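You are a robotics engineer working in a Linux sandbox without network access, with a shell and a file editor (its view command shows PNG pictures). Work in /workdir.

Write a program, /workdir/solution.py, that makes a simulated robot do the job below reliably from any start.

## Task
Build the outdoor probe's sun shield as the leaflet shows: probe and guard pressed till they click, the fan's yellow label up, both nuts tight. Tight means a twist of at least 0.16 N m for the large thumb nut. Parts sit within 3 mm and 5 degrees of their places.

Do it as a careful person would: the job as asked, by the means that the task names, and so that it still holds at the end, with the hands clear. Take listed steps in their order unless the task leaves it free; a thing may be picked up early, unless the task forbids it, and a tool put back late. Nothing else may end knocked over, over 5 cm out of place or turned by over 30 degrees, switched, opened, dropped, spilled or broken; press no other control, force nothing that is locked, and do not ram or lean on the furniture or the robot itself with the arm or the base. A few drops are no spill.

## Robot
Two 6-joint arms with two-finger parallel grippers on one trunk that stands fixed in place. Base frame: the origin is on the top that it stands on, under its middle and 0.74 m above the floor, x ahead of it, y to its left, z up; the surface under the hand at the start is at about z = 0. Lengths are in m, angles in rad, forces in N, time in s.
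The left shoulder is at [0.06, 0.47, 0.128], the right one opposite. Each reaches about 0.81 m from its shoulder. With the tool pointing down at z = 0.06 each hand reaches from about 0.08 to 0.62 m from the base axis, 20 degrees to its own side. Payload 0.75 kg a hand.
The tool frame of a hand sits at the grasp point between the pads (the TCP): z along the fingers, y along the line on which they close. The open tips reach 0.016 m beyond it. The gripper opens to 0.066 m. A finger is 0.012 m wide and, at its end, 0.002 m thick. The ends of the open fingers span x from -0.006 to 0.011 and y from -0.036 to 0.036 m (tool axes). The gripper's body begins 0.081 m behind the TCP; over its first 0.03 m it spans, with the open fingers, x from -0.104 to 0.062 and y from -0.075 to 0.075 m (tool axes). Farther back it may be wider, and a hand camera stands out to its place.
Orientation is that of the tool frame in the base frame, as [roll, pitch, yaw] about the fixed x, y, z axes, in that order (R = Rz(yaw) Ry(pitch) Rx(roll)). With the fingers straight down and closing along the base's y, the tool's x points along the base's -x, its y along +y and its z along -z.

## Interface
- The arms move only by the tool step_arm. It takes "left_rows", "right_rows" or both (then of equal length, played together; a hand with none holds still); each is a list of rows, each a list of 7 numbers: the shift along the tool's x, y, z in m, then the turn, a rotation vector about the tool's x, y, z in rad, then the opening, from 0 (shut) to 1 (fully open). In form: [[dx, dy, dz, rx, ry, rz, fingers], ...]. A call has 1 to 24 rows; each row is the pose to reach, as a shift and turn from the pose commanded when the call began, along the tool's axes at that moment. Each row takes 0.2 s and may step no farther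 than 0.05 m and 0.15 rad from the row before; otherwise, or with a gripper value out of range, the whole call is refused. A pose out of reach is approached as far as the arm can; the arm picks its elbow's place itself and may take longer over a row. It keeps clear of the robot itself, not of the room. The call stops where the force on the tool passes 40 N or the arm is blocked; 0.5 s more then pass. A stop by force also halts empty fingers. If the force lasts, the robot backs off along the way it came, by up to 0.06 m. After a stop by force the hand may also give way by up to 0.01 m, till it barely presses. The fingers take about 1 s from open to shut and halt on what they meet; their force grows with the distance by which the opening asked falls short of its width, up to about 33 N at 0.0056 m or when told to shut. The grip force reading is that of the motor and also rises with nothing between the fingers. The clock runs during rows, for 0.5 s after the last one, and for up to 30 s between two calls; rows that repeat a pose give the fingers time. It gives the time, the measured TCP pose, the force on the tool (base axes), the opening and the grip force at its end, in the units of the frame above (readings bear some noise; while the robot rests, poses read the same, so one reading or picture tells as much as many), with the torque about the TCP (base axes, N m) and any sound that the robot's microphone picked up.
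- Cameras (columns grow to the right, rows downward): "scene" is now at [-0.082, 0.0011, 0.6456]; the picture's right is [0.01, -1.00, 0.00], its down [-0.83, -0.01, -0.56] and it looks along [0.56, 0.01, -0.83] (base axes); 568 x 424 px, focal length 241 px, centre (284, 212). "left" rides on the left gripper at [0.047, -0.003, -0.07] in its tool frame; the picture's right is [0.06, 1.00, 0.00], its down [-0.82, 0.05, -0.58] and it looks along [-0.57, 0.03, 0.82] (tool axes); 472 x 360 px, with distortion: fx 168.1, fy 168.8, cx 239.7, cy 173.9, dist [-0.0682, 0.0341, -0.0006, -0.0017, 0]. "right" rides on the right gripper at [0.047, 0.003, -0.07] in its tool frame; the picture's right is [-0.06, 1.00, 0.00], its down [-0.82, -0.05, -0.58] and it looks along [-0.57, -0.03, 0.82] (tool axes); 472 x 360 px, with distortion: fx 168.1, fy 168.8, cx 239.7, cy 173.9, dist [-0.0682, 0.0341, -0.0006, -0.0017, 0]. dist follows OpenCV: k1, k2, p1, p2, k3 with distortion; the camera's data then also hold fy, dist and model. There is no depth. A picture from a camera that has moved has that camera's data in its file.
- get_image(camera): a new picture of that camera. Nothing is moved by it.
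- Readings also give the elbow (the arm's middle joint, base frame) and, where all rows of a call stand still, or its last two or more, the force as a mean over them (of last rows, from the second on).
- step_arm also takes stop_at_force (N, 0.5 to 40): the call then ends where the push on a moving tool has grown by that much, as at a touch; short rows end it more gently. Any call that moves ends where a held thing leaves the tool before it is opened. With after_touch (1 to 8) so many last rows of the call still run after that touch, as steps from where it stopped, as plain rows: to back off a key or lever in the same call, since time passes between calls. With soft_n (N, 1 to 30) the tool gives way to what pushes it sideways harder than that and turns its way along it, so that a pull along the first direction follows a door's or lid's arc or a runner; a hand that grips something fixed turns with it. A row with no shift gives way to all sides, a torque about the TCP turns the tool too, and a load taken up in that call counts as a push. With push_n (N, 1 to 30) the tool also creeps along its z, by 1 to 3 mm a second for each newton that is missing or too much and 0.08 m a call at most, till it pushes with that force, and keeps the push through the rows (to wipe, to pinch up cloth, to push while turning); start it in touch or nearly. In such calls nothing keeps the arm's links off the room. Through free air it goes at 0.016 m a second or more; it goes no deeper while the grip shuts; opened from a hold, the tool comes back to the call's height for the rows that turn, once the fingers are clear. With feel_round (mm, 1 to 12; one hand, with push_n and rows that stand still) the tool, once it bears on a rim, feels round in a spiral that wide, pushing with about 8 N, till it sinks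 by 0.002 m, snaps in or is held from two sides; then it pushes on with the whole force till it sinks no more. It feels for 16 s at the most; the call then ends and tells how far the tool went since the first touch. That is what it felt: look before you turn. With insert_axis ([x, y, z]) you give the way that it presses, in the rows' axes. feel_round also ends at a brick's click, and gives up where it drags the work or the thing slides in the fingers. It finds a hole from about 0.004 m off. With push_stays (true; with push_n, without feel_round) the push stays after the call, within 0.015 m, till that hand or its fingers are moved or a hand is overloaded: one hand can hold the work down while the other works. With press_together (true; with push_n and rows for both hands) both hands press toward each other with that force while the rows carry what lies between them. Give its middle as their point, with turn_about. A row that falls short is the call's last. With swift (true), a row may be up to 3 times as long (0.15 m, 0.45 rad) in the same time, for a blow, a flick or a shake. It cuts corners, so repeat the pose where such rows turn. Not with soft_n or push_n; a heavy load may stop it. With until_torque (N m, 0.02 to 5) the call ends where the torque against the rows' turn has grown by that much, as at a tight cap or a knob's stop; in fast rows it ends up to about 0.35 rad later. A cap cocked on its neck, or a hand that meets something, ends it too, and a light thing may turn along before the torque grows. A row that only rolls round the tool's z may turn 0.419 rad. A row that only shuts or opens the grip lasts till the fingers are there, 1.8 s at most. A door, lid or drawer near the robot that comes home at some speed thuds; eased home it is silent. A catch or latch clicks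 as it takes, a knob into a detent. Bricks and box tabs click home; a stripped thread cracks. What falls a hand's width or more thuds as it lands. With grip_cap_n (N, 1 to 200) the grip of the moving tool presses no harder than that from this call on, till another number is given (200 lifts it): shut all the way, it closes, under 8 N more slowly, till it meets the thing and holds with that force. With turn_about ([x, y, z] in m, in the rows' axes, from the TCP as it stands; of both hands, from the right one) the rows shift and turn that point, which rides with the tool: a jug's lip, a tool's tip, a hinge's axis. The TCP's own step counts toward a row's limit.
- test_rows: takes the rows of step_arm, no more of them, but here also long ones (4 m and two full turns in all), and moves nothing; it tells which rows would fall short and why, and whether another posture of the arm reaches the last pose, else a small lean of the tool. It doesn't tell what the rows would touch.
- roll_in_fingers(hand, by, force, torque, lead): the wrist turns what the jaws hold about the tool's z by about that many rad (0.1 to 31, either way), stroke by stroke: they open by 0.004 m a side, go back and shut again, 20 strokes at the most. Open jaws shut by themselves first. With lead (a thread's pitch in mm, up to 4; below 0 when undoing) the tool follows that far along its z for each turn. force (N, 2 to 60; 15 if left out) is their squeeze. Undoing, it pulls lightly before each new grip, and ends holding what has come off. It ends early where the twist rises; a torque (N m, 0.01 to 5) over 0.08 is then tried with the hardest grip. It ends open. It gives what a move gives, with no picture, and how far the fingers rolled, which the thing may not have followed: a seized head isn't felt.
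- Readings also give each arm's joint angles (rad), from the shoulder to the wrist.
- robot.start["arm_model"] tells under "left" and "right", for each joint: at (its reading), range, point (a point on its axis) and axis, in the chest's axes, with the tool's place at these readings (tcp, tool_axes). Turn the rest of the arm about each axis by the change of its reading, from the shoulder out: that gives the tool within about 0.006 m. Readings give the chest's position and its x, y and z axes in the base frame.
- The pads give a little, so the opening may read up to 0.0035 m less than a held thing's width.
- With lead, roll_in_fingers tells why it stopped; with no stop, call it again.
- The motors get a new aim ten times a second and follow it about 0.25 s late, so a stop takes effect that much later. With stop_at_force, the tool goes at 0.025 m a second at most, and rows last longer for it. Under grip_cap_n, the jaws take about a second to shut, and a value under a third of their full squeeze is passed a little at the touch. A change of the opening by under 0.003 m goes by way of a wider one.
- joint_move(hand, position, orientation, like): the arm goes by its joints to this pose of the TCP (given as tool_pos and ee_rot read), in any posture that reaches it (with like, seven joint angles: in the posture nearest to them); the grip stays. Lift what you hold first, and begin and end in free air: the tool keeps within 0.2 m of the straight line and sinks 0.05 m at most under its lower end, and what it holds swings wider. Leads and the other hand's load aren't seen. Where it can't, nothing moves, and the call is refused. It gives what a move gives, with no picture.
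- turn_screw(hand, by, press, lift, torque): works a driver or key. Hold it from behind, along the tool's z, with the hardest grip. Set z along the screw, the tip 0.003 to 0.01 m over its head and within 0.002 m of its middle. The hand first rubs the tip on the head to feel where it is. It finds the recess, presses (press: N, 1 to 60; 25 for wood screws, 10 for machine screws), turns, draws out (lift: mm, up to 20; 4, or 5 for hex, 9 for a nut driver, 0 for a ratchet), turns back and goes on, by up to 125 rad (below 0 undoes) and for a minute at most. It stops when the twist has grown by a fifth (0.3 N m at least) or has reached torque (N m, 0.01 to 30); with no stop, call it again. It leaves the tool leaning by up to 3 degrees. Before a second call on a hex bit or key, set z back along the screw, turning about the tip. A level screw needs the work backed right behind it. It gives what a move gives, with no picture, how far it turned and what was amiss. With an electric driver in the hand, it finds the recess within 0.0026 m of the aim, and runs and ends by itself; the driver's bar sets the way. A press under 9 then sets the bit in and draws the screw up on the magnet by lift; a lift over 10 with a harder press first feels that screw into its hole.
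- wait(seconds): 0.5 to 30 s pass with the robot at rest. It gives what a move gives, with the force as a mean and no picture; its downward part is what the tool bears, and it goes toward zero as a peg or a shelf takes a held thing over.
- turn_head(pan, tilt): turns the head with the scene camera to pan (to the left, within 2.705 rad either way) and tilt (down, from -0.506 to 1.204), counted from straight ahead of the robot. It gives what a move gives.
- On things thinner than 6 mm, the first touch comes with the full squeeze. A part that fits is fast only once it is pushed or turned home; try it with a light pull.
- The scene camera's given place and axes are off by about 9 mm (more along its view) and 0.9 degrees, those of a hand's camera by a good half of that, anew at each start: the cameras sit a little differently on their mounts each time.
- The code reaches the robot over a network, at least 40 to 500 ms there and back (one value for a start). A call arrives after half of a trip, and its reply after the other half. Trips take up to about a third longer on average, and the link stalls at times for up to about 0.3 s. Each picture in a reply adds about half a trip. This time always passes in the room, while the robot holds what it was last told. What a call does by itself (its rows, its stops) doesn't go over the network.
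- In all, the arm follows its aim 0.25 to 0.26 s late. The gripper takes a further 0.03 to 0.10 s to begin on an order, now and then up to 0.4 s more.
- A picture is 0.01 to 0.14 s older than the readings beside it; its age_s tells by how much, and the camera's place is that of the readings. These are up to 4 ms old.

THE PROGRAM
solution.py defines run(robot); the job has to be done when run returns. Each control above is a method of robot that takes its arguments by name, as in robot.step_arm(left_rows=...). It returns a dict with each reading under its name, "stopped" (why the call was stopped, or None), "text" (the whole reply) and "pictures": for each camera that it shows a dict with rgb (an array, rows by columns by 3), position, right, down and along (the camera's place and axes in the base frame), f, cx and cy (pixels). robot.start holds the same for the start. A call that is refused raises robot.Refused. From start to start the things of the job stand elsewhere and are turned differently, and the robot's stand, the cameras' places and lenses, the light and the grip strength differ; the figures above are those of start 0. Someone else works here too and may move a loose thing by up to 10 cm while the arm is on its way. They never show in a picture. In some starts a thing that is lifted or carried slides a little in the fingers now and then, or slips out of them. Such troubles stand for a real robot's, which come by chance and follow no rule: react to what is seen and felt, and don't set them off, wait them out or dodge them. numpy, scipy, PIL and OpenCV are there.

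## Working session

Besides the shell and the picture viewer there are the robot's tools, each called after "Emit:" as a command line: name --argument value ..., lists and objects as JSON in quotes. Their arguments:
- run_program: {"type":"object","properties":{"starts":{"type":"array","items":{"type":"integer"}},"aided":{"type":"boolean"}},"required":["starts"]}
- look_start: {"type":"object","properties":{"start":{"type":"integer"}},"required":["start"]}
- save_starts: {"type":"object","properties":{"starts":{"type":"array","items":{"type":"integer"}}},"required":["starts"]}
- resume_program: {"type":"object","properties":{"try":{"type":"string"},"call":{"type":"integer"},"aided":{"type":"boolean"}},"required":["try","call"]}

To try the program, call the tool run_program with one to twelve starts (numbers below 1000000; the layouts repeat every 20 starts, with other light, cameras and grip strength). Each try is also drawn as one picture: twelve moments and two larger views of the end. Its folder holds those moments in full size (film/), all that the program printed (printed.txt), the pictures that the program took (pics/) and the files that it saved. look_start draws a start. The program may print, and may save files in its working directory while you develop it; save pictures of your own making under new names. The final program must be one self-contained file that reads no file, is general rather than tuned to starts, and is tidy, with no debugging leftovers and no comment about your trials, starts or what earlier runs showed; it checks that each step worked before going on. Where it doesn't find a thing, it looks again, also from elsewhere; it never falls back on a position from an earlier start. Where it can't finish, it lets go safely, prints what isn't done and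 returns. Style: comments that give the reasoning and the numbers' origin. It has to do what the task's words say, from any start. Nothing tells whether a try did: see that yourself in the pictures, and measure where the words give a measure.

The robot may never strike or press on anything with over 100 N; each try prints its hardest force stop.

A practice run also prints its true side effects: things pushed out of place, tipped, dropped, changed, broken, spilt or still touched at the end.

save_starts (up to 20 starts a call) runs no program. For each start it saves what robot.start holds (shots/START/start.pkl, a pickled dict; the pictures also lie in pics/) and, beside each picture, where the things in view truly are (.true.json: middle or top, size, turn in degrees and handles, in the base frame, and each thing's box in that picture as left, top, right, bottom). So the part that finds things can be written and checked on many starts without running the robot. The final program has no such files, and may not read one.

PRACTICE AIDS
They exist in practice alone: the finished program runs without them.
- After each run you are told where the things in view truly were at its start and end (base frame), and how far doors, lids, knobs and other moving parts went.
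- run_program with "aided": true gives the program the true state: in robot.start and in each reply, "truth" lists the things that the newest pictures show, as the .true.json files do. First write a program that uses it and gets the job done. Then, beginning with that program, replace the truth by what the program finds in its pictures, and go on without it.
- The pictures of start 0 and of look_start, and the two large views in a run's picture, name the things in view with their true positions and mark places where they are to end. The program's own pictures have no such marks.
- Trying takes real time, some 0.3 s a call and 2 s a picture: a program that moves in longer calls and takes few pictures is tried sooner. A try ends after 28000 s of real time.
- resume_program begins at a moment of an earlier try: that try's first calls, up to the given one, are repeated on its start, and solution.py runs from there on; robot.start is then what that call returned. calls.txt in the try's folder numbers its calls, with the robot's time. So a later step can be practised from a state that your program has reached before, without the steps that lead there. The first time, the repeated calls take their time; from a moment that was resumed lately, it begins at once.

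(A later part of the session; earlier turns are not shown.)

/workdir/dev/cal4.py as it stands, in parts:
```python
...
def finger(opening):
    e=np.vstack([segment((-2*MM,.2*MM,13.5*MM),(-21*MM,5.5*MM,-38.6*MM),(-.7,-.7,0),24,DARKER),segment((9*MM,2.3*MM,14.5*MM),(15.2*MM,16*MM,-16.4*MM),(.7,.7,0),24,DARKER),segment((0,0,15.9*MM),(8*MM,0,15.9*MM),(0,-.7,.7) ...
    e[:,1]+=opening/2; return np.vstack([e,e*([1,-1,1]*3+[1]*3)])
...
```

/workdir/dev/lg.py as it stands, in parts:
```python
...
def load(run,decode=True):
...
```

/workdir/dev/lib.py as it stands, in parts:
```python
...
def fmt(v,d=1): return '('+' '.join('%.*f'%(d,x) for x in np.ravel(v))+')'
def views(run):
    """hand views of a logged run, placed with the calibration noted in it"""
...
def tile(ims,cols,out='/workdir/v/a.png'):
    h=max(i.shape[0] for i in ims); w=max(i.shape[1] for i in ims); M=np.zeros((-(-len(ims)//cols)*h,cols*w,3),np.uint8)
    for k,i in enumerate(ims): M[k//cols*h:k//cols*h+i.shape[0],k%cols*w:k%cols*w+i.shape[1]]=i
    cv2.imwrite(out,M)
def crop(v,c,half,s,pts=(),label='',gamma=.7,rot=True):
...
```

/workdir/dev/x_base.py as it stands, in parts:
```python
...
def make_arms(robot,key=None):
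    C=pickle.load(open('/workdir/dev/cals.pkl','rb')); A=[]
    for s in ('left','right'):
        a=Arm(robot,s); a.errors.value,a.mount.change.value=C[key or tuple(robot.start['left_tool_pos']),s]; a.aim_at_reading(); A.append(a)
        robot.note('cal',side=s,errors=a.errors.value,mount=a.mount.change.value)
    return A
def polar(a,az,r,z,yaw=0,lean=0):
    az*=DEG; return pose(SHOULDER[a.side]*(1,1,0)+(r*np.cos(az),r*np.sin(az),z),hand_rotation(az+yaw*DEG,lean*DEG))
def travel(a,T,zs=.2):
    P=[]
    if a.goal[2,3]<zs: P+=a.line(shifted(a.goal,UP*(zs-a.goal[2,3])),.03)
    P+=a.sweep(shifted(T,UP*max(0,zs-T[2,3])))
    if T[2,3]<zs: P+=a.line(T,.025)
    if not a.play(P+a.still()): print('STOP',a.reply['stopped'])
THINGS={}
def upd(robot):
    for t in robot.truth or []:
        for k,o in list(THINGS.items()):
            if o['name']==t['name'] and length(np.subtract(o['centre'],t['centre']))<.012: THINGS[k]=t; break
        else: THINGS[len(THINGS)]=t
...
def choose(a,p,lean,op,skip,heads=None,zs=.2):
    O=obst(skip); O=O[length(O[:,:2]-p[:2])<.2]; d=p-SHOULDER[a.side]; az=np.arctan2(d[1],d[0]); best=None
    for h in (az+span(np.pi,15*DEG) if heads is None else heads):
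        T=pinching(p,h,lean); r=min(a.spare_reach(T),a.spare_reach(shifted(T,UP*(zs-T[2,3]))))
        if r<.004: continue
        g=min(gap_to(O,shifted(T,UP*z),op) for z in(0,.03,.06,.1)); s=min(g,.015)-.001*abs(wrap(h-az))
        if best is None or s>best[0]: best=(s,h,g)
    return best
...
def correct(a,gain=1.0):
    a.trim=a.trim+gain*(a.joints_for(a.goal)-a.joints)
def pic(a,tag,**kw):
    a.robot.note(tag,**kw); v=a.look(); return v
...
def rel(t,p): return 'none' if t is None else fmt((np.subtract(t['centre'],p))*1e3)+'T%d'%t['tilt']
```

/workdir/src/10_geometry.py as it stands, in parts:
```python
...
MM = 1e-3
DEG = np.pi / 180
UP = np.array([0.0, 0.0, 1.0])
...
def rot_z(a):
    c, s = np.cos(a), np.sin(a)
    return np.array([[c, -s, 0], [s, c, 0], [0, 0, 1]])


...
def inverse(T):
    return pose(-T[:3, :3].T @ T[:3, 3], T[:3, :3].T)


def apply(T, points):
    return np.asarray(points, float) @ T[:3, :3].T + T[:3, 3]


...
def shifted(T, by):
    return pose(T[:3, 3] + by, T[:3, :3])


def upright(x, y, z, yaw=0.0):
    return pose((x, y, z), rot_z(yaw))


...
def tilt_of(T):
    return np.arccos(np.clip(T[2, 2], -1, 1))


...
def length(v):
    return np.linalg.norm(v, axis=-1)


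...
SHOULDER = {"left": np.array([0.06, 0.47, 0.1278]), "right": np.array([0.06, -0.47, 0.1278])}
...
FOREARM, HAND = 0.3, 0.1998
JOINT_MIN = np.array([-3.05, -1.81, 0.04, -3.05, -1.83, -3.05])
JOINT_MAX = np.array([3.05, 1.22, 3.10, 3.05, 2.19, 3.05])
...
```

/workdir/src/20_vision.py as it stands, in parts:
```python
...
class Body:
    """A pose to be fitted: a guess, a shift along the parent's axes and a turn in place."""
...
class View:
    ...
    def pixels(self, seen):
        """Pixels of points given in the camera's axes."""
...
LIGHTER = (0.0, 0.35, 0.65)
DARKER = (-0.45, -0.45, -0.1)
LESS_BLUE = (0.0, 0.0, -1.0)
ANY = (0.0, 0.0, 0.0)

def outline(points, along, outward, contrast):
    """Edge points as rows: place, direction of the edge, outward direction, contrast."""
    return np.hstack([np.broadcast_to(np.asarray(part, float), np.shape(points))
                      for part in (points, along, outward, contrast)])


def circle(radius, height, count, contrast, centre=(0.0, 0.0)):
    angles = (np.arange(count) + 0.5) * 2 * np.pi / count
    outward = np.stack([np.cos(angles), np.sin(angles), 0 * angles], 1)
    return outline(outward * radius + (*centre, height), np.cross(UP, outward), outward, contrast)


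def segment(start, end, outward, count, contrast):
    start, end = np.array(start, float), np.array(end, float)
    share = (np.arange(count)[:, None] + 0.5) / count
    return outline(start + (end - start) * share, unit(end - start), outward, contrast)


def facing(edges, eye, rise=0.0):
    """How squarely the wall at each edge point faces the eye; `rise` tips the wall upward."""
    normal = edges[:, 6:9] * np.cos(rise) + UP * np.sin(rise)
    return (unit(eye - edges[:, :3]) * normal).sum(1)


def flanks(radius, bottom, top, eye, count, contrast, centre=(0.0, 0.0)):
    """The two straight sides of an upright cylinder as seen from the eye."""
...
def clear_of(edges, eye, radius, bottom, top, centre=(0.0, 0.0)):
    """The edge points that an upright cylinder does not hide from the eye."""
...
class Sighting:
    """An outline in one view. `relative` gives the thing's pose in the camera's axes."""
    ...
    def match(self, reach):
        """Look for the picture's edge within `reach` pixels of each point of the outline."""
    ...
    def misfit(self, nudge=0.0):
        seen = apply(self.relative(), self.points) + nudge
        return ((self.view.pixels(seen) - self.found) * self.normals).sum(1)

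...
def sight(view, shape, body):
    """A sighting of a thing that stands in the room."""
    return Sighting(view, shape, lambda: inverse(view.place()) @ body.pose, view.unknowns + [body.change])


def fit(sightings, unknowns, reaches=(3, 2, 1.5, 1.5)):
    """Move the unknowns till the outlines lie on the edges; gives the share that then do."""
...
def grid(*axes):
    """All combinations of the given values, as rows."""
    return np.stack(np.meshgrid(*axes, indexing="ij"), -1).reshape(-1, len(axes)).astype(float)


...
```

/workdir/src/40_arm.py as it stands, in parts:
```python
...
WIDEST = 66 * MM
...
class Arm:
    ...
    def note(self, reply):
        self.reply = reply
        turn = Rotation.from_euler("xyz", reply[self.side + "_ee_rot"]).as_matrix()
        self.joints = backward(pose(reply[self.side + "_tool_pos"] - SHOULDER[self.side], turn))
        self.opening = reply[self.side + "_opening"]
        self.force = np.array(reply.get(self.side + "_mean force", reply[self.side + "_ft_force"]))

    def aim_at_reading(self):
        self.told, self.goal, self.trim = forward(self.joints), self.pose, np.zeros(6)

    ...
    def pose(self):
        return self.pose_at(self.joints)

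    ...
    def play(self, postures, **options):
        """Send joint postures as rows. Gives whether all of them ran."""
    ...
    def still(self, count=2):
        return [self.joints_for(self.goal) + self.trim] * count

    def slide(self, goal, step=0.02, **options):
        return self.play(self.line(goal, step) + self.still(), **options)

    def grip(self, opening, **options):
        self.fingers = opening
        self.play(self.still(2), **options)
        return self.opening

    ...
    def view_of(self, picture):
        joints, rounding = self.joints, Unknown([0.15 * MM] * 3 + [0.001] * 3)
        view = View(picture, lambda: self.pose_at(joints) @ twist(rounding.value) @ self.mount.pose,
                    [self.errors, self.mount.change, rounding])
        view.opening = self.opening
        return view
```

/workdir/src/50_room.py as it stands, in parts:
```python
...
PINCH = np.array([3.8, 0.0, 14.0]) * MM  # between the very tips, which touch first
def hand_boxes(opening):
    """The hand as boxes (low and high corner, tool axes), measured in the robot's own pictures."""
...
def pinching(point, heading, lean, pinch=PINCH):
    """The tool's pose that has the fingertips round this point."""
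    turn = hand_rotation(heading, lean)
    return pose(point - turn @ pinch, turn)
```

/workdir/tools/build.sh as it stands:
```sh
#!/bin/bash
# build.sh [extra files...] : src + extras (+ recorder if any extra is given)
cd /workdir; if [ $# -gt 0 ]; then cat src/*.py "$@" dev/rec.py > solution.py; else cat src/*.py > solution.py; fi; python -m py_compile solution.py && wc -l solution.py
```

View /workdir/v/a.png

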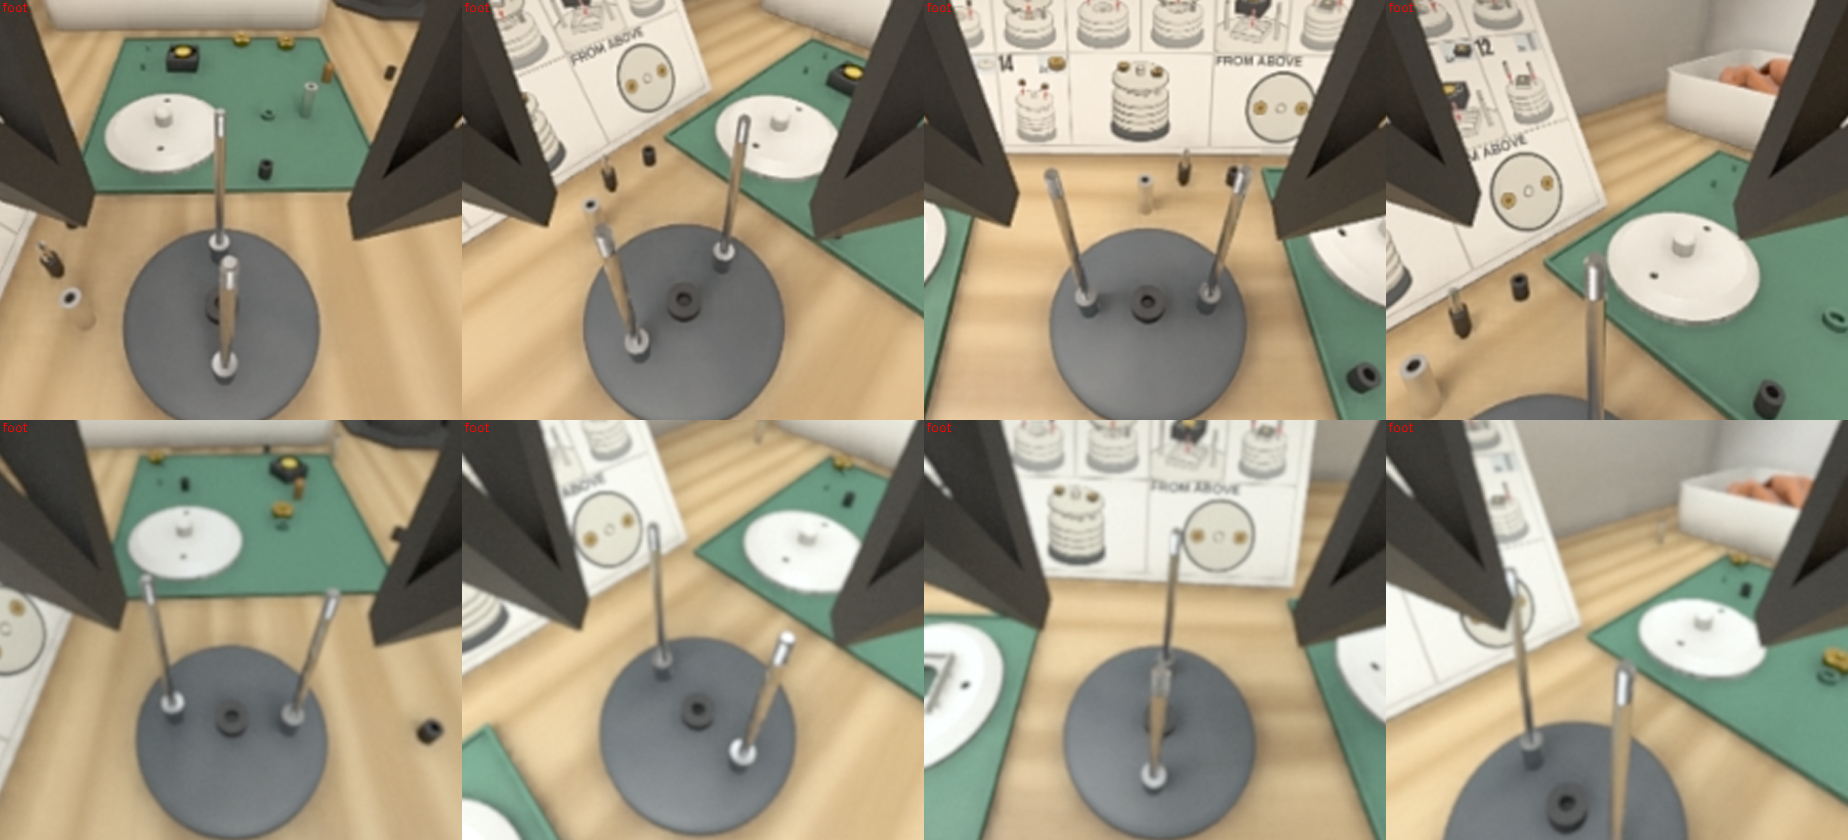

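View /workdir/v/b.png

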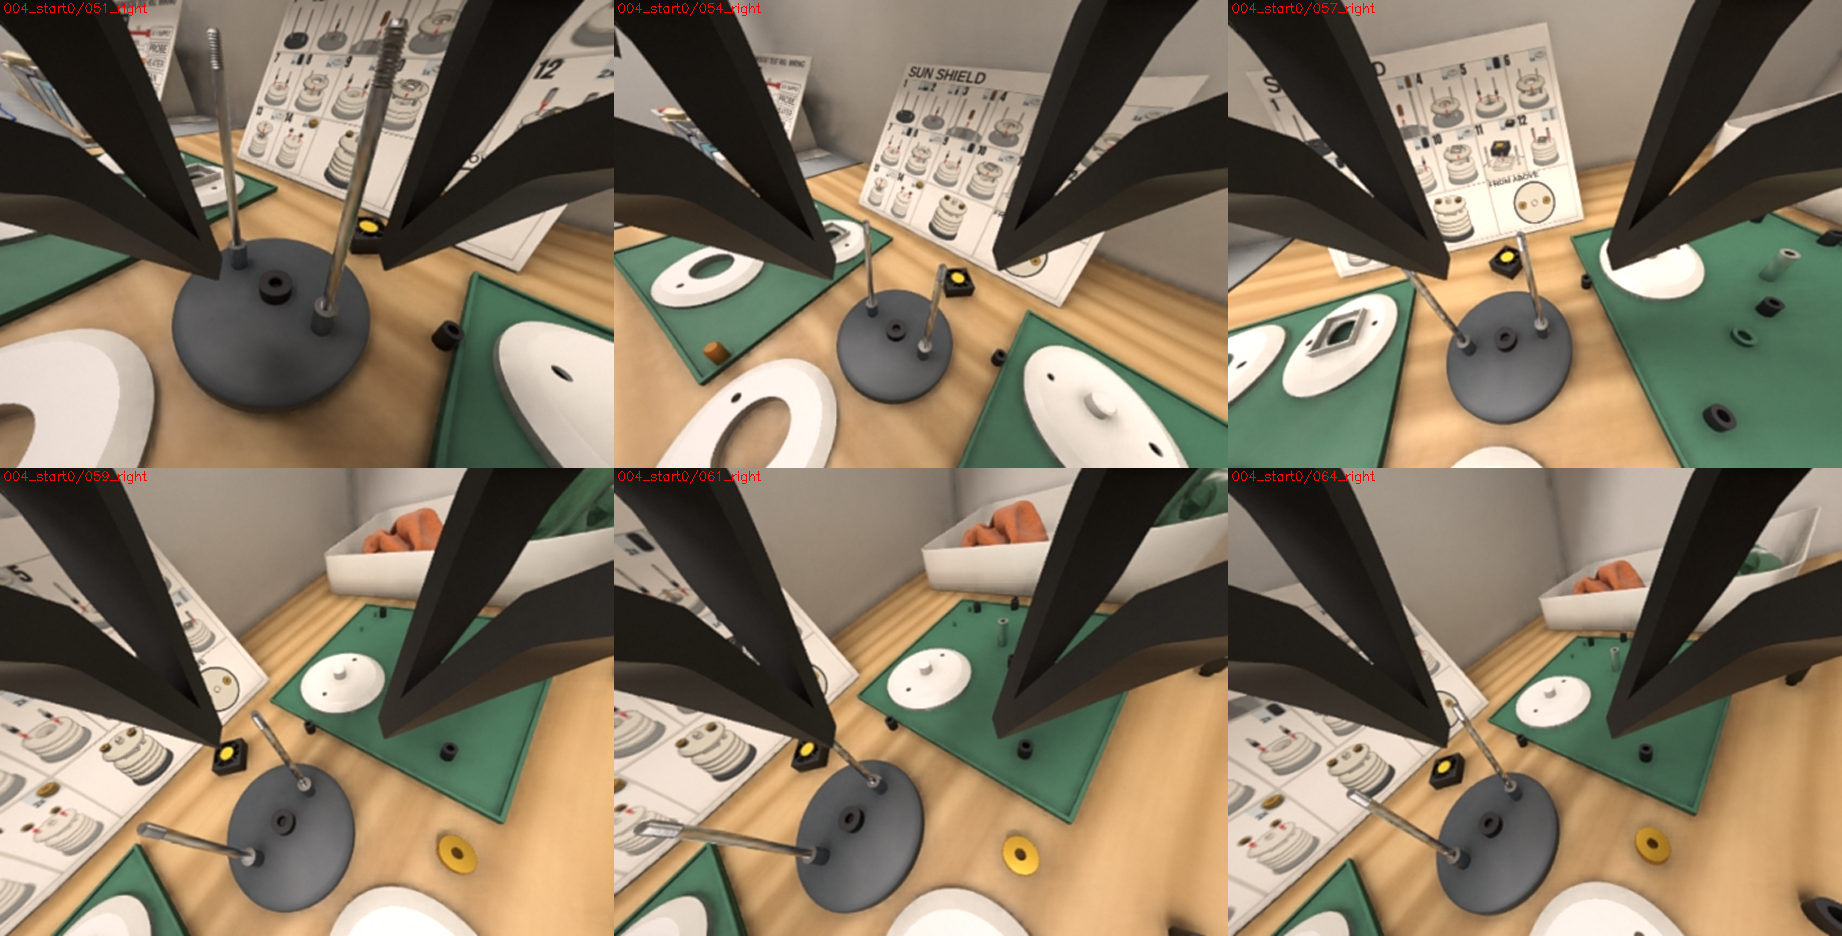

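```bash
cd /workdir/dev && cat > dims.py <<'EOF'
from lib import *
def drum(eye,R,z0,z1,con,c=(0,0),lid=None,n=24,sides=True,base=True):
    lo,hi=circle(R,z0,n,con,c),circle(R,z1,n,con,c); e=[hi[facing(hi,eye)<-.05]]
    if base: e.append(lo[facing(lo,eye)>.1])
    if sides: e.append(flanks(R,z0+.001,z1-.001,eye,max(2,int((z1-z0)/.003)),con,c))
    if lid is not None: t=circle(R,z1,n,lid,c); e.append(t[facing(t,eye)>.1])
    return np.vstack(e)
D={'short spacer':[6.5,16,3.3],'long spacer':[6.5,38,3.3],'long probe':[3.7,9,6,26,2.7],'sintered probe guard':[6.5,21,4.2,25],'large thumb nut':[12.3,4,14,3],'shield foot':[65,10,10,20,4,6,26,2.9,38,2.9]}
def shape(k,eye):
    d=np.array(D[k])*MM
    if k=='short spacer': return np.vstack([drum(eye,d[0],0,d[1],DARKER),circle(d[2],d[1],12,DARKER)])
    if k=='long spacer': return np.vstack([drum(eye,d[0],0,d[1],ANY,lid=LIGHTER),circle(d[2],d[1],12,DARKER)])
    if k=='long probe': return np.vstack([clear_of(drum(eye,d[0],0,d[1],DARKER),eye,.0065,.009,.026),clear_of(drum(eye,d[2],d[1],d[3],DARKER),eye,.0035,.02,.043),flanks(d[4],.032,.04,eye,4,ANY)])
    if k=='sintered probe guard': t=circle(d[2],d[3],16,LESS_BLUE); return np.vstack([clear_of(drum(eye,d[0],0,.021,LESS_BLUE),eye,.0062,.02,.03),t[facing(t,eye)<0]])
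    if k=='large thumb nut': return np.vstack([drum(eye,d[0],d[1],d[2],LESS_BLUE,lid=ANY,n=36),circle(d[3],d[2],12,DARKER)])
    e=np.vstack([drum(eye,d[0],0,d[1],DARKER,n=80),drum(eye,d[2],d[1],d[3],DARKER),circle(d[4],d[3],10,DARKER)]+[circle(d[5],d[6],12,LIGHTER,(x*d[8],0)) for x in(1,-1)])
    for x in(1,-1): e=clear_of(e,eye,.0042,0,.146,(x*.038,0))
    return np.vstack([e]+[flanks(d[7],.035,.125,eye,24,ANY,(x*d[8],0)) for x in(1,-1)]+[flanks(d[9],.132,.143,eye,6,ANY,(x*d[8],0)) for x in(1,-1)])
def fmask(v):
    m=np.zeros(v.hidden.shape,np.uint8)
    for b in hand_boxes(v.opening)[5:]:
        P=grid(*[np.linspace(l,h,4) for l,h in b.T]); c=apply(inverse(v.arm.mount.pose),P); c=c[c[:,2]>.008]
        cv2.fillConvexPoly(m,cv2.convexHull(np.clip(v.pixels(c),-2000,2000).astype(np.int32)),1)
    v.hidden=cv2.dilate(m,np.ones((3,3)))>0
if __name__=='__main__':
  R=[views(f'008_start{k}') for k in(0,2,3,5)]; ims=[]
  for k in D:
    S=[];U=[]
    for V in R:
        vs=[v for v in V if (v.tag in('hover','round') and v.note['name']==k) or (v.tag=='foot' and k=='shield foot')]
        if not vs or (k=='short spacer' and '2' in V[0].run): continue
        p=apply(vs[-1].tool,PINCH); c=[t for t in vs[0].truth if t['name']==k]
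        t=min(c,key=lambda t:length(t['centre']-p)) if c else dict(centre=p,foot_top_z=[.005],yaw=0)
        b=Body(upright(*t['centre'][:2],t['foot_top_z'][0],t['yaw']*DEG),[.001,.001,.0002,1e-4,1e-4,.02 if 'foot' in k else 1e-4]); U+=[b.change]+[v.unknowns[2] for v in vs]
        for v in vs: fmask(v); s=sight(v,lambda eye:shape(k,eye),b); s.b=b; S.append(s)
    d0=np.array(D[k],float); D[k]=d0.copy()
    for it in range(14):
        sh=fit(S,U,(3 if it<4 else 2,)); J=[];r=[]
        for s in S:
            s.match(3 if it<4 else 2); eye=inverse(s.relative())[:3,3]; P=s.points; m=s.misfit(); cols=[]
            for i in range(len(d0)):
                D[k][i]+=.01; Q=shape(k,eye)[:,:3]; D[k][i]-=.01; dd=length(P[:,None]-Q); s.points=np.where(dd.min(1)[:,None]<1e-4,Q[dd.argmin(1)],P); cols.append((s.misfit()-m)/.01); s.points=P
            w=np.sqrt(s.weights/(1+(m/.6)**2)); J.append(np.stack(cols,1)*w[:,None]); r.append(m*w)
        J=np.vstack(J); r=np.concatenate(r); D[k]-=np.linalg.solve(J.T@J+.3*np.eye(len(d0)),J.T@r)
    print(k,fmt(D[k],2),'%.2f'%sh,[fmt(b.change.value[:3]*1e3) for b in {s.b for s in S}])
    for s in S[-2:]: ims.append(crop(s.view,s.found.mean(0),*((30,5) if 'foot' not in k else (75,2)),[s.view.pixels(apply(s.relative(),s.points))]))
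    if 'foot' in k: print(np.array([s.view.unknowns[2].value*1e3 for s in S]).std(0))
  tile(ims,6)
EOF
OMP_NUM_THREADS=1 python dims.py
```

```text
short spacer (6.41 16.12 3.34) 0.98 ['(-0.1 -0.2 -0.0)', '(0.7 -0.7 0.0)']
long spacer (6.43 37.88 3.14) 0.87 ['(0.6 1.7 -0.0)', '(2.0 1.8 -0.3)', '(1.1 1.2 -0.1)']
long probe (3.57 6.18 5.73 24.28 2.75) 0.88 ['(0.2 0.1 0.2)', '(1.1 1.0 -0.0)', '(0.6 -1.4 0.0)', '(0.2 0.2 0.0)']
sintered probe guard (6.28 21.00 4.97 24.29) 0.89 ['(1.9 1.9 0.1)', '(1.1 0.9 -0.1)']
large thumb nut (12.03 3.80 14.08 3.42) 0.67 ['(0.9 1.1 0.0)']
shield foot (65.01 11.17 10.37 25.04 4.46 6.66 35.37 2.60 38.08 2.31) 0.80 ['(-0.1 -0.7 -0.1)', '(0.5 0.4 0.2)', '(0.5 -0.2 0.1)', '(0.7 -0.0 0.1)']
[  0.1   0.1   0.1   0.9   0.5   0.2]
```

View /workdir/v/a.png

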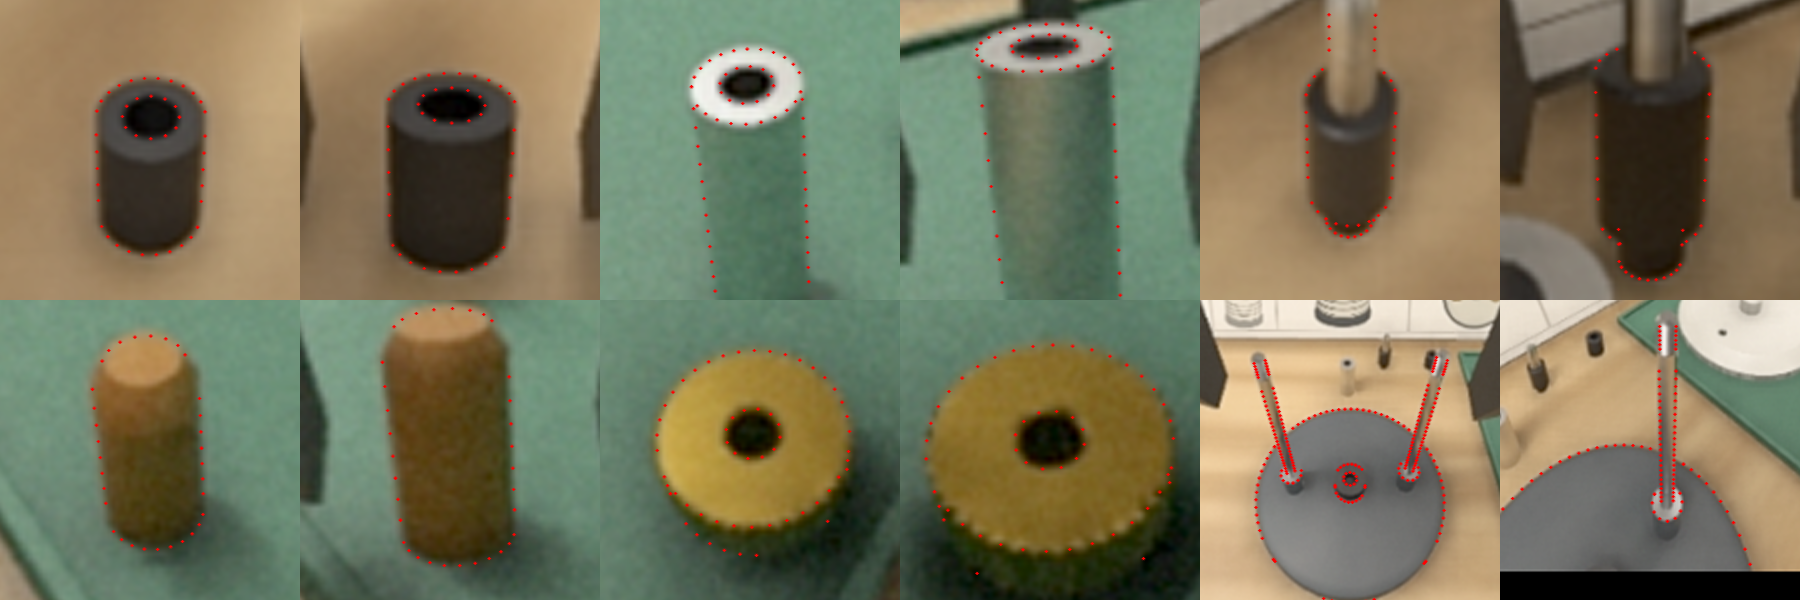

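```bash
cd /workdir
cat > src/30_shapes.py <<'EOF'


# ----------------------------------------------------------------------------
# The parts' outlines as an eye sees them. Sizes are measured from close pictures;
# each part's axes begin in the middle of its underside, x along its rod holes.
# ----------------------------------------------------------------------------

RODS = ((38 * MM, 0.0), (-38 * MM, 0.0))
ROD_TOP, SOCKET_TOP, COLLAR_TOP = 146 * MM, 25 * MM, 35 * MM


def drum(eye, radius, bottom, top, contrast, lid=None, count=24):
    """An upright cylinder; with `lid`, also the near edge of its top, of that contrast."""
    low, high = circle(radius, bottom, count, contrast), circle(radius, top, count, contrast)
    near = facing(high, eye) > 0.1
    edges = [low[near], high[facing(high, eye) < -0.05],
             flanks(radius, bottom + MM, top - MM, eye, int((top - bottom) / (2.5 * MM)), contrast)]
    if lid is not None:
        edges.append(circle(radius, top, count, lid)[near])
    return np.vstack(edges)


def square(half, height, count, contrast):
    side = segment((half, -0.85 * half, height), (half, 0.85 * half, height), (1, 0, 0), count, contrast)
    return np.vstack([moved(side, upright(0, 0, 0, k * np.pi / 2)) for k in range(4)])


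def moved(edges, T):
    return outline(apply(T, edges[:, :3]), edges[:, 3:6] @ T[:3, :3].T, edges[:, 6:9] @ T[:3, :3].T, edges[:, 9:])


def short_spacer_shape(eye):
    return np.vstack([drum(eye, 6.4 * MM, 0, 16 * MM, DARKER), circle(3.3 * MM, 16 * MM, 12, DARKER)])


def long_spacer_shape(eye):
    return np.vstack([drum(eye, 6.4 * MM, 0, 38 * MM, ANY, lid=LIGHTER), circle(3.2 * MM, 38 * MM, 16, DARKER)])


def probe_shape(eye):
    plug = clear_of(drum(eye, 3.6 * MM, 0, 6 * MM, DARKER), eye, 6.5 * MM, 6 * MM, 24 * MM)
    body = clear_of(drum(eye, 5.8 * MM, 6 * MM, 24.3 * MM, DARKER), eye, 3.5 * MM, 25 * MM, 43 * MM)
    return np.vstack([plug, body, flanks(2.75 * MM, 31 * MM, 41 * MM, eye, 4, ANY)])


def guard_shape(eye):
    body = clear_of(drum(eye, 6.3 * MM, 0, 21 * MM, BRONZE), eye, 6 * MM, 21.5 * MM, 30 * MM)
    cap = circle(4.8 * MM, 24.5 * MM, 16, BRONZE)
    return np.vstack([body, cap[facing(cap, eye) < 0]])


def nut_shape(eye):
    return np.vstack([drum(eye, 12.1 * MM, 4 * MM, 14 * MM, ANY, lid=ANY, count=36),
                      circle(3.3 * MM, 14 * MM, 12, DARKER)])


def fan_shape(eye):
    low, high = square(20 * MM, 0, 8, DARKER), square(20 * MM, 20 * MM, 8, DARKER)
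    return np.vstack([low[facing(low, eye) > 0.05], high[facing(high, eye) < 0], circle(9.5 * MM, 20 * MM, 20, YELLOW)])


def plate_shape(eye, bore=0.0):
    """What the white plates share: the rim, the rod holes if near enough to show, and a bore."""
    rim = circle(60 * MM, 6.4 * MM, 60, LIGHTER)
    edges = [rim[facing(rim, eye, 55 * DEG) > 0.08]]  # the slope above hides the far side from low eyes
    if bore:
        edges.append(circle(bore, 14 * MM, 30, DULLER))
    if length(eye) ** 2 < 0.45 * eye[2]:
        edges += [circle(3.7 * MM, 14 * MM, 10, DULLER, rod) for rod in RODS]
    return np.vstack(edges)


def ring_shape(eye):
    return plate_shape(eye, 25 * MM)


def deck_shape(eye):
    bore = circle(16.5 * MM, 14 * MM, 24, DULLER)
    at_frame = bore[:, :2] + (eye - bore[:, :3])[:, :2] * 10 * MM / max(eye[2] - 14 * MM, MM)
    return np.vstack([clear_of(plate_shape(eye), eye, 28 * MM, 14 * MM, 24 * MM), bore[abs(at_frame).max(1) < 20 * MM]])


def roof_shape(eye):
    return clear_of(plate_shape(eye), eye, 10 * MM, 14 * MM, 28 * MM)


def rods_shape(eye, bottom):
    return np.vstack([flanks(2.7 * MM, bottom, ROD_TOP - 2 * MM, eye, int((ROD_TOP - bottom) / (3 * MM)), ANY, rod)
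                      for rod in RODS])


def foot_shape(eye):
    edges = np.vstack([drum(eye, 65 * MM, 0, 11.2 * MM, DARKER, count=80),
                       drum(eye, 10.4 * MM, 12 * MM, SOCKET_TOP, DARKER), circle(4.4 * MM, SOCKET_TOP, 10, DARKER)]
                      + [circle(6.6 * MM, COLLAR_TOP, 12, LIGHTER, rod) for rod in RODS])
    for rod in RODS:
        edges = clear_of(edges, eye, 4.2 * MM, 0, ROD_TOP, rod)
    return np.vstack([edges, rods_shape(eye, COLLAR_TOP + 8 * MM)])


def fingers_shape(opening):
    """In the tool's axes: the far inner edge, the near outer edge and the end of each finger."""
    edges = np.vstack([segment(np.multiply(start, MM), np.multiply(end, MM), outward, count, DARKER)
                       for start, end, outward, count in (((-2, 0.2, 13.5), (-21, 5.5, -38.6), (-0.7, -0.7, 0), 24),
                                                          ((9, 2.3, 14.5), (15.2, 16, -16.4), (0.7, 0.7, 0), 24),
                                                          ((0, 0, 15.9), (8, 0, 15.9), (0, -0.7, 0.7), 5))])
    edges[:, 1] += opening / 2
    return np.vstack([edges, edges * ([1, -1, 1] * 3 + [1, 1, 1])])
EOF
python - <<'EOF'
import re
p='/workdir/src/20_vision.py'; s=open(p).read()
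s=s.replace("LESS_BLUE = (0.0, 0.0, -1.0)\n","DULLER = (0.0, -0.35, -0.65)\nBRONZE = (0.3, -0.5, -0.6)\nYELLOW = (0.5, 0.5, -0.3)\n"); open(p,'w').write(s)
p='/workdir/src/40_arm.py'; s=open(p).read()
s=s.replace("""        view.opening = self.opening
        return view
""","""        view.opening = self.opening
        hidden = np.zeros(view.hidden.shape, np.uint8)
        for box in hand_boxes(self.opening)[5:]:
            seen = apply(inverse(self.mount.pose), grid(*np.linspace(*box, 4).T))
            corners = np.clip(view.pixels(seen[seen[:, 2] > 8 * MM]), -2000, 2000)
            cv2.fillConvexPoly(hidden, cv2.convexHull(corners.round().astype(np.int32)), 1)
        view.hidden = cv2.dilate(hidden, np.ones((3, 3))) > 0
        return view
"""); open(p,'w').write(s)
p='/workdir/src/10_geometry.py'; s=open(p).read()
s=s.replace("JOINT_MIN = np.array([-3.05, -1.81,","# The upper arm is not let lean back (second joint): a wall may stand right behind the shoulder.\nJOINT_MIN = np.array([-3.05, -0.38,"); open(p,'w').write(s)
EOF
cat >> dev/x_base.py <<'EOF'
GH={'short spacer':.009,'long spacer':.016,'long probe':.017,'sintered probe guard':.013,'large thumb nut':.008}
SH={'short spacer':short_spacer_shape,'long spacer':long_spacer_shape,'long probe':probe_shape,'sintered probe guard':guard_shape,'large thumb nut':nut_shape,'louvre ring':ring_shape,'fan deck':deck_shape,'shield roof':roof_shape,'small fan':fan_shape}
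def extra(o): return ' | '.join(l for l in o['text'].split('\n') if not re.match('left_|right_|chest|head|time|left joints allow|right joints allow',l))
def begin(robot):
    L,R=make_arms(robot); upd(robot)
    for a in (L,R): travel(a,polar(a,0,.27,.24))
    robot.turn_head(pan=.6,tilt=1.2); robot.get_image(camera='scene'); upd(robot); return L,R
def nearest(a,name): return min((t for t in THINGS.values() if t['name']==name and not t.get('used')),key=lambda t:length(t['centre']-SHOULDER[a.side]))
def find_foot(a):
    f=nearest(a,'shield foot'); c=np.r_[f['centre'][:2],0]; d=c-SHOULDER['left']; az=np.arctan2(d[1],d[0]); vs=[]; a.fingers=WIDEST
    for dh in (-.7,.7):
        travel(a,pinching(c+UP*.175-rot_z(az+dh)[:,0]*.04,az+dh,10*DEG),.19); vs.append(pic(a,'foot'))
    b=Body(upright(*c,f['yaw']*DEG),[.003,.003,.0005,1e-4,1e-4,.05]); s=fit([sight(v,foot_shape,b) for v in vs],[b.change]+[v.unknowns[2] for v in vs])
    print('foot %.2f'%s,fmt(b.change.value*1e3)); return b.pose,az
def take(a,t,lean):
    name=t['name']; op=t['size'][0]+.016; p=np.r_[t['centre'][:2],t['foot_top_z'][0]+GH[name]]; b=choose(a,p,lean,op,t)
    T=pinching(p,b[1],lean); up=t['foot_top_z'][1]+.022-p[2]
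    a.fingers=WIDEST; travel(a,shifted(T,UP*up)); v=pic(a,'hover',name=name)
    B=Body(upright(*t['centre'][:2],t['foot_top_z'][0]),[.003,.003,.0005,1e-4,1e-4,1e-4]); fit([sight(v,SH[name],B)],[B.change]); T=shifted(T,B.change.value[:3])
    a.fingers=op; correct(a); a.slide(shifted(T,UP*.006),.008); correct(a); a.slide(T,.002); G=inverse(a.pose)@B.pose; G[1,3]=0
    a.grip(0.0); t['used']=1; return G
def held(a,G,name,v=None):
    v=v or pic(a,'held',name=name); B=Body(G,[.002,.0007,.002,.03,.1,.03]); s=fit([Sighting(v,SH[name],lambda:inverse(a.mount.pose)@B.pose,[B.change])],[B.change]); return B.pose,s,v
EOF
cat > dev/x_ins.py <<'EOF'

def run(robot):
    L,R=begin(robot); a=L; F,az=find_foot(a); name='short spacer'; lean=28*DEG
    t=sorted((t for t in THINGS.values() if t['name']==name and t['centre'][0]<.3),key=lambda t:abs(length(t['centre']-SHOULDER['left'])-.45))[0]
    G=take(a,t,lean); rod=min((apply(F,(*r,ROD_TOP)) for r in RODS),key=lambda p:length(p-SHOULDER['left']))
    Rz=rot_z(az); travel(a,pinching(rod+UP*.02,az,lean,G[:3,3])); G0=G; G,s,v=held(a,G,name); print('held %.2f'%s,fmt((G-G0)[:3,3]*1e3),'tilt %.1f'%(tilt_of(a.pose@G)/DEG))
    def where(): return Rz.T@((a.pose@G)[:3,3]-rod)*1e3
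    def hover(off):
        T=pinching(rod+Rz@np.r_[off,0]*MM,az,lean,G[:3,3]); a.slide(shifted(T,UP*.02),.006)
        for h in (.012,.007,.004,.002): correct(a,.7); a.slide(shifted(T,UP*h),.003)
        return T
    def after():
        nonlocal G
        w=where(); f=a.force; G1,s,v=held(a,G,name); tt=near(robot,name,rod)
        txt=fmt(w)+' F'+fmt(f)+' slip'+fmt((G1-G)[:3,3]*1e3)+' T%d z%.0f'%(tt['tilt'],tt['foot_top_z'][0]*1e3); G=G1
        a.slide(shifted(a.goal,UP*.028),.004); return txt
    for off in [(0,0),(1,0),(0,1),(-1,0),(0,-1.6),(1.8,0),(0,2.5),(-2.5,0)]:
        T=hover(off); w=where(); a.slide(shifted(T,-UP*.009),.001); print(fmt(w),'->',after())
    for off in [(1.5,1.5),(-2,-1)]:
        T=hover(off); w=where(); t0=a.reply['time_s']
        a.play(a.still(5),push_n=8,feel_round=4,insert_axis=(T[:3,:3].T@-UP).tolist()); print('FEEL',fmt(w),'%.0fs'%(a.reply['time_s']-t0),extra(a.reply)); a.aim_at_reading(); print(after())
    print(rel(near(robot,'shield foot',rod),nearest(a,'shield foot')['centre']))
EOF
tools/build.sh dev/x_base.py dev/x_ins.py
```

```text
776 solution.py
```

Emit:
run_program --starts '[2,5]' --aided true

```text
start 2: the program ran to its end; ended at 189 s after 95 calls; force stops 0; side effects: sh foot is still touched; sh short21 is still touched; picture: runs/009_start2/film.png
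truly, at the start (base frame, m): shield foot middle [0.369, 0.101, 0.073], turned -90.0 degrees; louvre ring middle [0.287, 0.422, 0.012], turned -95.0 degrees; short spacer middle [0.652, -0.189, 0.008], turned -149.0 degrees; short spacer middle [0.219, 0.131, 0.008], turned -138.0 degrees; louvre ring middle [0.261, 0.274, 0.012], turned -172.0 degrees; short spacer middle [0.134, -0.235, 0.008], turned 150.0 degrees; short spacer middle [0.436, -0.245, 0.013], turned 24.0 degrees; louvre ring middle [0.426, 0.41, 0.012], turned -95.0 degrees; short spacer middle [0.197, 0.027, 0.008], turned -54.0 degrees; short spacer middle [0.252, 0.068, 0.008], turned 150.0 degrees; fan deck middle [0.413, 0.27, 0.017], turned -95.0 degrees; small fan middle [0.108, -0.167, 0.01], turned 88.0 degrees; shield roof middle [0.432, -0.083, 0.019], turned -90.0 degrees; long spacer middle [0.326, -0.078, 0.024], turned -10.0 degrees; long spacer middle [0.293, -0.169, 0.024], turned -150.0 degrees; long probe middle [0.498, 0.134, 0.022], turned 146.0 degrees
truly, at the end (base frame, m): shield foot middle [0.37, 0.109, 0.073], turned -79.0 degrees; louvre ring middle [0.287, 0.422, 0.012], turned -95.0 degrees; short spacer middle [0.652, -0.189, 0.008], turned -149.0 degrees; short spacer middle [0.219, 0.131, 0.008], turned -138.0 degrees; louvre ring middle [0.261, 0.274, 0.012], turned -172.0 degrees; short spacer middle [0.134, -0.235, 0.008], turned 150.0 degrees; short spacer middle [0.436, -0.245, 0.013], turned 24.0 degrees; louvre ring middle [0.426, 0.41, 0.012], turned -95.0 degrees; short spacer middle [0.197, 0.027, 0.008], turned -54.0 degrees; short spacer middle [0.368, 0.136, 0.093], turned 148.0 degrees; fan deck middle [0.413, 0.27, 0.017], turned -95.0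 degrees; small fan middle [0.108, -0.167, 0.01], turned 88.0 degrees; shield roof middle [0.432, -0.083, 0.019], turned -90.0 degrees; long spacer middle [0.326, -0.078, 0.024], turned -10.0 degrees; long spacer middle [0.293, -0.169, 0.024], turned -150.0 degrees; long probe middle [0.498, 0.134, 0.022], turned 146.0 degrees
foot 0.84 (0.6 0.0 0.3 0.0 -0.0 11.0)
held 0.81 (-2.3 -0.1 -0.2) tilt 0.2
(0.7 1.2 2.3) -> (0.4 0.1 -8.3) F(0.3 -0.1 2.2) slip(-0.1 0.0 0.0) T0 z138
(0.9 0.2 2.8) -> (1.1 0.6 -0.8) F(-1.6 1.9 8.3) slip(0.0 0.0 0.1) T1 z146
(-0.4 0.9 4.4) -> (-0.1 1.1 -7.4) F(0.1 -0.7 1.7) slip(0.0 0.0 -0.2) T1 z139
(-0.8 -1.0 3.3) -> (-0.6 -0.0 -2.3) F(0.4 -0.4 1.7) slip(-0.1 -0.0 0.2) T1 z144
(-0.1 -2.6 4.6) -> (1.8 -2.6 -0.4) F(-1.8 2.0 8.5) slip(0.0 -0.0 -0.0) T1 z146
(1.8 0.1 1.9) -> (5.6 0.1 -0.6) F(-0.8 0.4 12.4) slip(0.3 -0.0 -0.2) T0 z146
(-0.1 3.4 4.7) -> (0.9 3.5 -0.4) F(-0.2 0.1 5.2) slip(0.2 -0.1 -0.2) T1 z146
(-2.5 1.2 6.1) -> (-2.6 0.5 -4.4) F(0.7 -0.3 2.0) slip(-0.1 0.1 0.2) T1 z142
FEEL (1.4 2.9 2.9) 10s the left tool went since the first touch: [-0.0056, 0.0045, -0.0128] | stopped in row 5 (left hand): it sank and bears again, or is held from two sides; the commanded pose is now the measured one
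(-2.7 1.8 -13.1) F(1.3 -0.6 8.6) slip(1.3 0.1 -1.4) T11 z133
FEEL (-1.0 -2.1 2.5) 9s the left tool went since the first touch: [0.0027, -0.0027, -0.0709]
(4.6 -1.7 -72.1) F(2.2 -0.6 4.3) slip(0.2 0.0 -0.1) T11 z73
(1.0 8.0 0.0)T0
real 199 s cpu 2 s

start 5: the program ran to its end; ended at 190 s after 95 calls; force stops 0; side effects: none; picture: runs/009_start5/film.png
truly, at the start (base frame, m): shield foot middle [0.378, 0.105, 0.073], turned -89.0 degrees; louvre ring middle [0.262, 0.444, 0.012], turned -83.0 degrees; short spacer middle [0.134, -0.089, 0.008], turned 27.0 degrees; short spacer middle [0.335, -0.021, 0.013], turned 175.0 degrees; louvre ring middle [0.28, 0.305, 0.012], turned -83.0 degrees; short spacer middle [0.152, -0.195, 0.008], turned -132.0 degrees; short spacer middle [0.196, -0.053, 0.008], turned 26.0 degrees; louvre ring middle [0.401, 0.461, 0.012], turned -83.0 degrees; short spacer middle [0.269, 0.193, 0.008], turned -50.0 degrees; short spacer middle [0.5, 0.026, 0.008], turned 2.0 degrees; fan deck middle [0.419, 0.322, 0.017], turned -83.0 degrees; small fan middle [0.42, -0.218, 0.015], turned -94.0 degrees; shield roof middle [0.432, -0.083, 0.019], turned -90.0 degrees; long spacer middle [0.47, 0.107, 0.019], turned 129.0 degrees; long spacer middle [0.281, -0.111, 0.024], turned 34.0 degrees; long probe middle [0.5, 0.072, 0.022], turned -5.0 degrees
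truly, at the end (base frame, m): shield foot middle [0.382, 0.108, 0.073], turned -94.0 degrees; louvre ring middle [0.262, 0.444, 0.012], turned -83.0 degrees; short spacer middle [0.134, -0.089, 0.008], turned 27.0 degrees; short spacer middle [0.335, -0.021, 0.013], turned 175.0 degrees; louvre ring middle [0.28, 0.305, 0.012], turned -83.0 degrees; short spacer middle [0.152, -0.195, 0.008], turned -132.0 degrees; short spacer middle [0.196, -0.053, 0.008], turned 26.0 degrees; louvre ring middle [0.401, 0.461, 0.012], turned -83.0 degrees; short spacer middle [0.5, 0.026, 0.008], turned 2.0 degrees; fan deck middle [0.419, 0.322, 0.017], turned -83.0 degrees; small fan middle [0.42, -0.218, 0.015], turned -94.0 degrees; shield roof middle [0.432, -0.083, 0.019], turned -90.0 degrees; long spacer middle [0.47, 0.107, 0.019], turned 129.0 degrees; long spacer middle [0.281, -0.111, 0.024], turned 34.0 degrees; long probe middle [0.5, 0.072, 0.022], turned -5.0 degrees; sintered probe guard middle [0.24, -0.179, 0.018], turned -99.0 degrees
foot 0.85 (0.5 0.3 0.4 -0.0 0.0 -0.1)
held 0.25 (0.0 -0.3 0.1) tilt 0.3
(-0.1 0.3 0.7) -> (-0.4 0.6 -4.8) F(-4.6 4.3 11.4) slip(-1.7 -0.4 -0.4) T0 z5
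(1.0 -0.4 3.0) -> (0.3 -0.4 -4.1) F(1.4 -1.4 2.5) slip(-0.3 0.0 -0.1) T0 z5
(-0.5 0.2 2.5) -> (0.5 0.5 -3.9) F(-3.2 3.1 10.5) slip(-0.5 0.2 -0.2) T0 z5
(-1.3 -0.2 6.1) -> (-1.9 -0.6 -4.5) F(0.6 -0.3 1.9) slip(-0.3 0.1 -0.2) T0 z5
(0.6 -2.4 5.1) -> (0.5 -2.3 -3.7) F(-0.2 0.2 3.6) slip(0.8 -0.2 0.5) T0 z5
(2.6 -1.8 4.2) -> (1.9 -1.5 -3.5) F(-3.6 3.7 10.8) slip(1.3 -0.5 0.8) T0 z5
(-0.1 3.3 3.4) -> (-0.3 2.9 -1.8) F(0.6 -0.5 2.1) slip(-1.0 0.4 -0.3) T0 z5
(-2.5 1.1 4.5) -> (-3.0 0.6 -6.3) F(-0.6 0.7 3.6) slip(0.4 -0.2 0.2) T0 z5
FEEL (1.4 2.0 3.0) 5s the left tool went since the first touch: [0.0044, 0.0031, -0.0149] | stopped in row 5 (left hand): it sank and bears again, or is held from two sides; the commanded pose is now the measured one
(2.1 8.4 -20.4) F(0.6 1.8 6.0) slip(0.0 0.0 0.0) T0 z5
FEEL (-2.3 0.2 3.4) 17s the left tool went since the first touch: [-0.0089, -0.001, -0.0652]
(-7.7 -7.4 -71.7) F(-0.1 1.2 5.7) slip(0.0 0.0 0.0) T0 z5
(4.0 3.0 0.0)T0
real 146 s cpu 2 s
```

```bash
cd /workdir/dev && python - <<'EOF'
from lib import *
for r in ('009_start5','009_start2'):
  n=0
  for name,kw,o in lg.load(r,False)[1:]:
    if name=='note': continue
    n+=1
    if 11<n<21: print(n,name,len(kw.get('left_rows',[])),o.get('time_s'),o.get('left_tool_pos'),o.get('left_opening'),o.get('left_grip_force'),[l for l in o['text'].split('\n') if not re.match('left_|right_|chest|head|time|left joints',l)][:3] if name!='get_image' else '',[(t['centre'],t['tilt']) for t in o.get('truth',[]) if t['name']=='short spacer' and t['centre'][1]>.05])
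EOF
```

```text
12 step_arm 5 28.5 [0.268, 0.1957, 0.022] 0.029 0.1 [] [([0.19, 0.151, 0.008], 0)]
13 step_arm 2 30.0 [0.2673, 0.1955, 0.0218] 0.0 25.7 [] [([0.19, 0.151, 0.008], 0)]
14 step_arm 16 34.0 [0.3758, 0.1467, 0.1927] 0.0 25.2 [] [([0.19, 0.151, 0.008], 0)]
15 get_image 0 None None None None  [([0.19, 0.151, 0.008], 0)]
16 step_arm 3 35.8 [0.3757, 0.1469, 0.1922] 0.0 26.1 [] [([0.19, 0.151, 0.008], 0)]
17 step_arm 5 37.5 [0.3763, 0.1463, 0.1819] 0.0 25.6 [] [([0.19, 0.151, 0.008], 0)]
18 step_arm 4 39.0 [0.3765, 0.1464, 0.1752] 0.0 26.0 [] [([0.19, 0.151, 0.008], 0)]
19 step_arm 4 40.6 [0.3768, 0.1466, 0.1728] 0.0 25.5 [] [([0.19, 0.151, 0.008], 0)]
20 step_arm 3 41.9 [0.3766, 0.1471, 0.1689] 0.0 26.0 [] [([0.19, 0.151, 0.008], 0)]
12 step_arm 6 28.9 [0.2534, 0.0755, 0.0249] 0.029 0.1 [] [([0.219, 0.131, 0.008], 0), ([0.252, 0.068, 0.008], 0)]
13 step_arm 2 30.4 [0.2529, 0.0771, 0.0234] 0.0115 33.1 [] [([0.219, 0.131, 0.008], 0), ([0.252, 0.068, 0.008], 0)]
14 step_arm 17 34.5 [0.3655, 0.1424, 0.1979] 0.0118 32.9 [] [([0.219, 0.131, 0.008], 0), ([0.371, 0.138, 0.181], 0)]
15 get_image 0 None None None None  [([0.219, 0.131, 0.008], 0), ([0.371, 0.138, 0.181], 0)]
16 step_arm 3 36.3 [0.3639, 0.1433, 0.1925] 0.0118 33.3 [] [([0.219, 0.131, 0.008], 0), ([0.369, 0.139, 0.176], 0)]
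17 step_arm 5 38.0 [0.3642, 0.144, 0.1862] 0.0118 33.3 [] [([0.219, 0.131, 0.008], 0), ([0.369, 0.139, 0.169], 1)]
18 step_arm 4 39.5 [0.364, 0.1442, 0.1801] 0.0118 33.0 [] [([0.219, 0.131, 0.008], 0), ([0.369, 0.139, 0.163], 1)]
19 step_arm 4 41.1 [0.3653, 0.145, 0.1747] 0.0118 33.3 [] [([0.219, 0.131, 0.008], 0), ([0.37, 0.14, 0.158], 0)]
20 step_arm 3 42.4 [0.3658, 0.1443, 0.1737] 0.0118 33.0 [] [([0.219, 0.131, 0.008], 0), ([0.37, 0.139, 0.157], 0)]
```

View /workdir/runs/009_start5/film.png

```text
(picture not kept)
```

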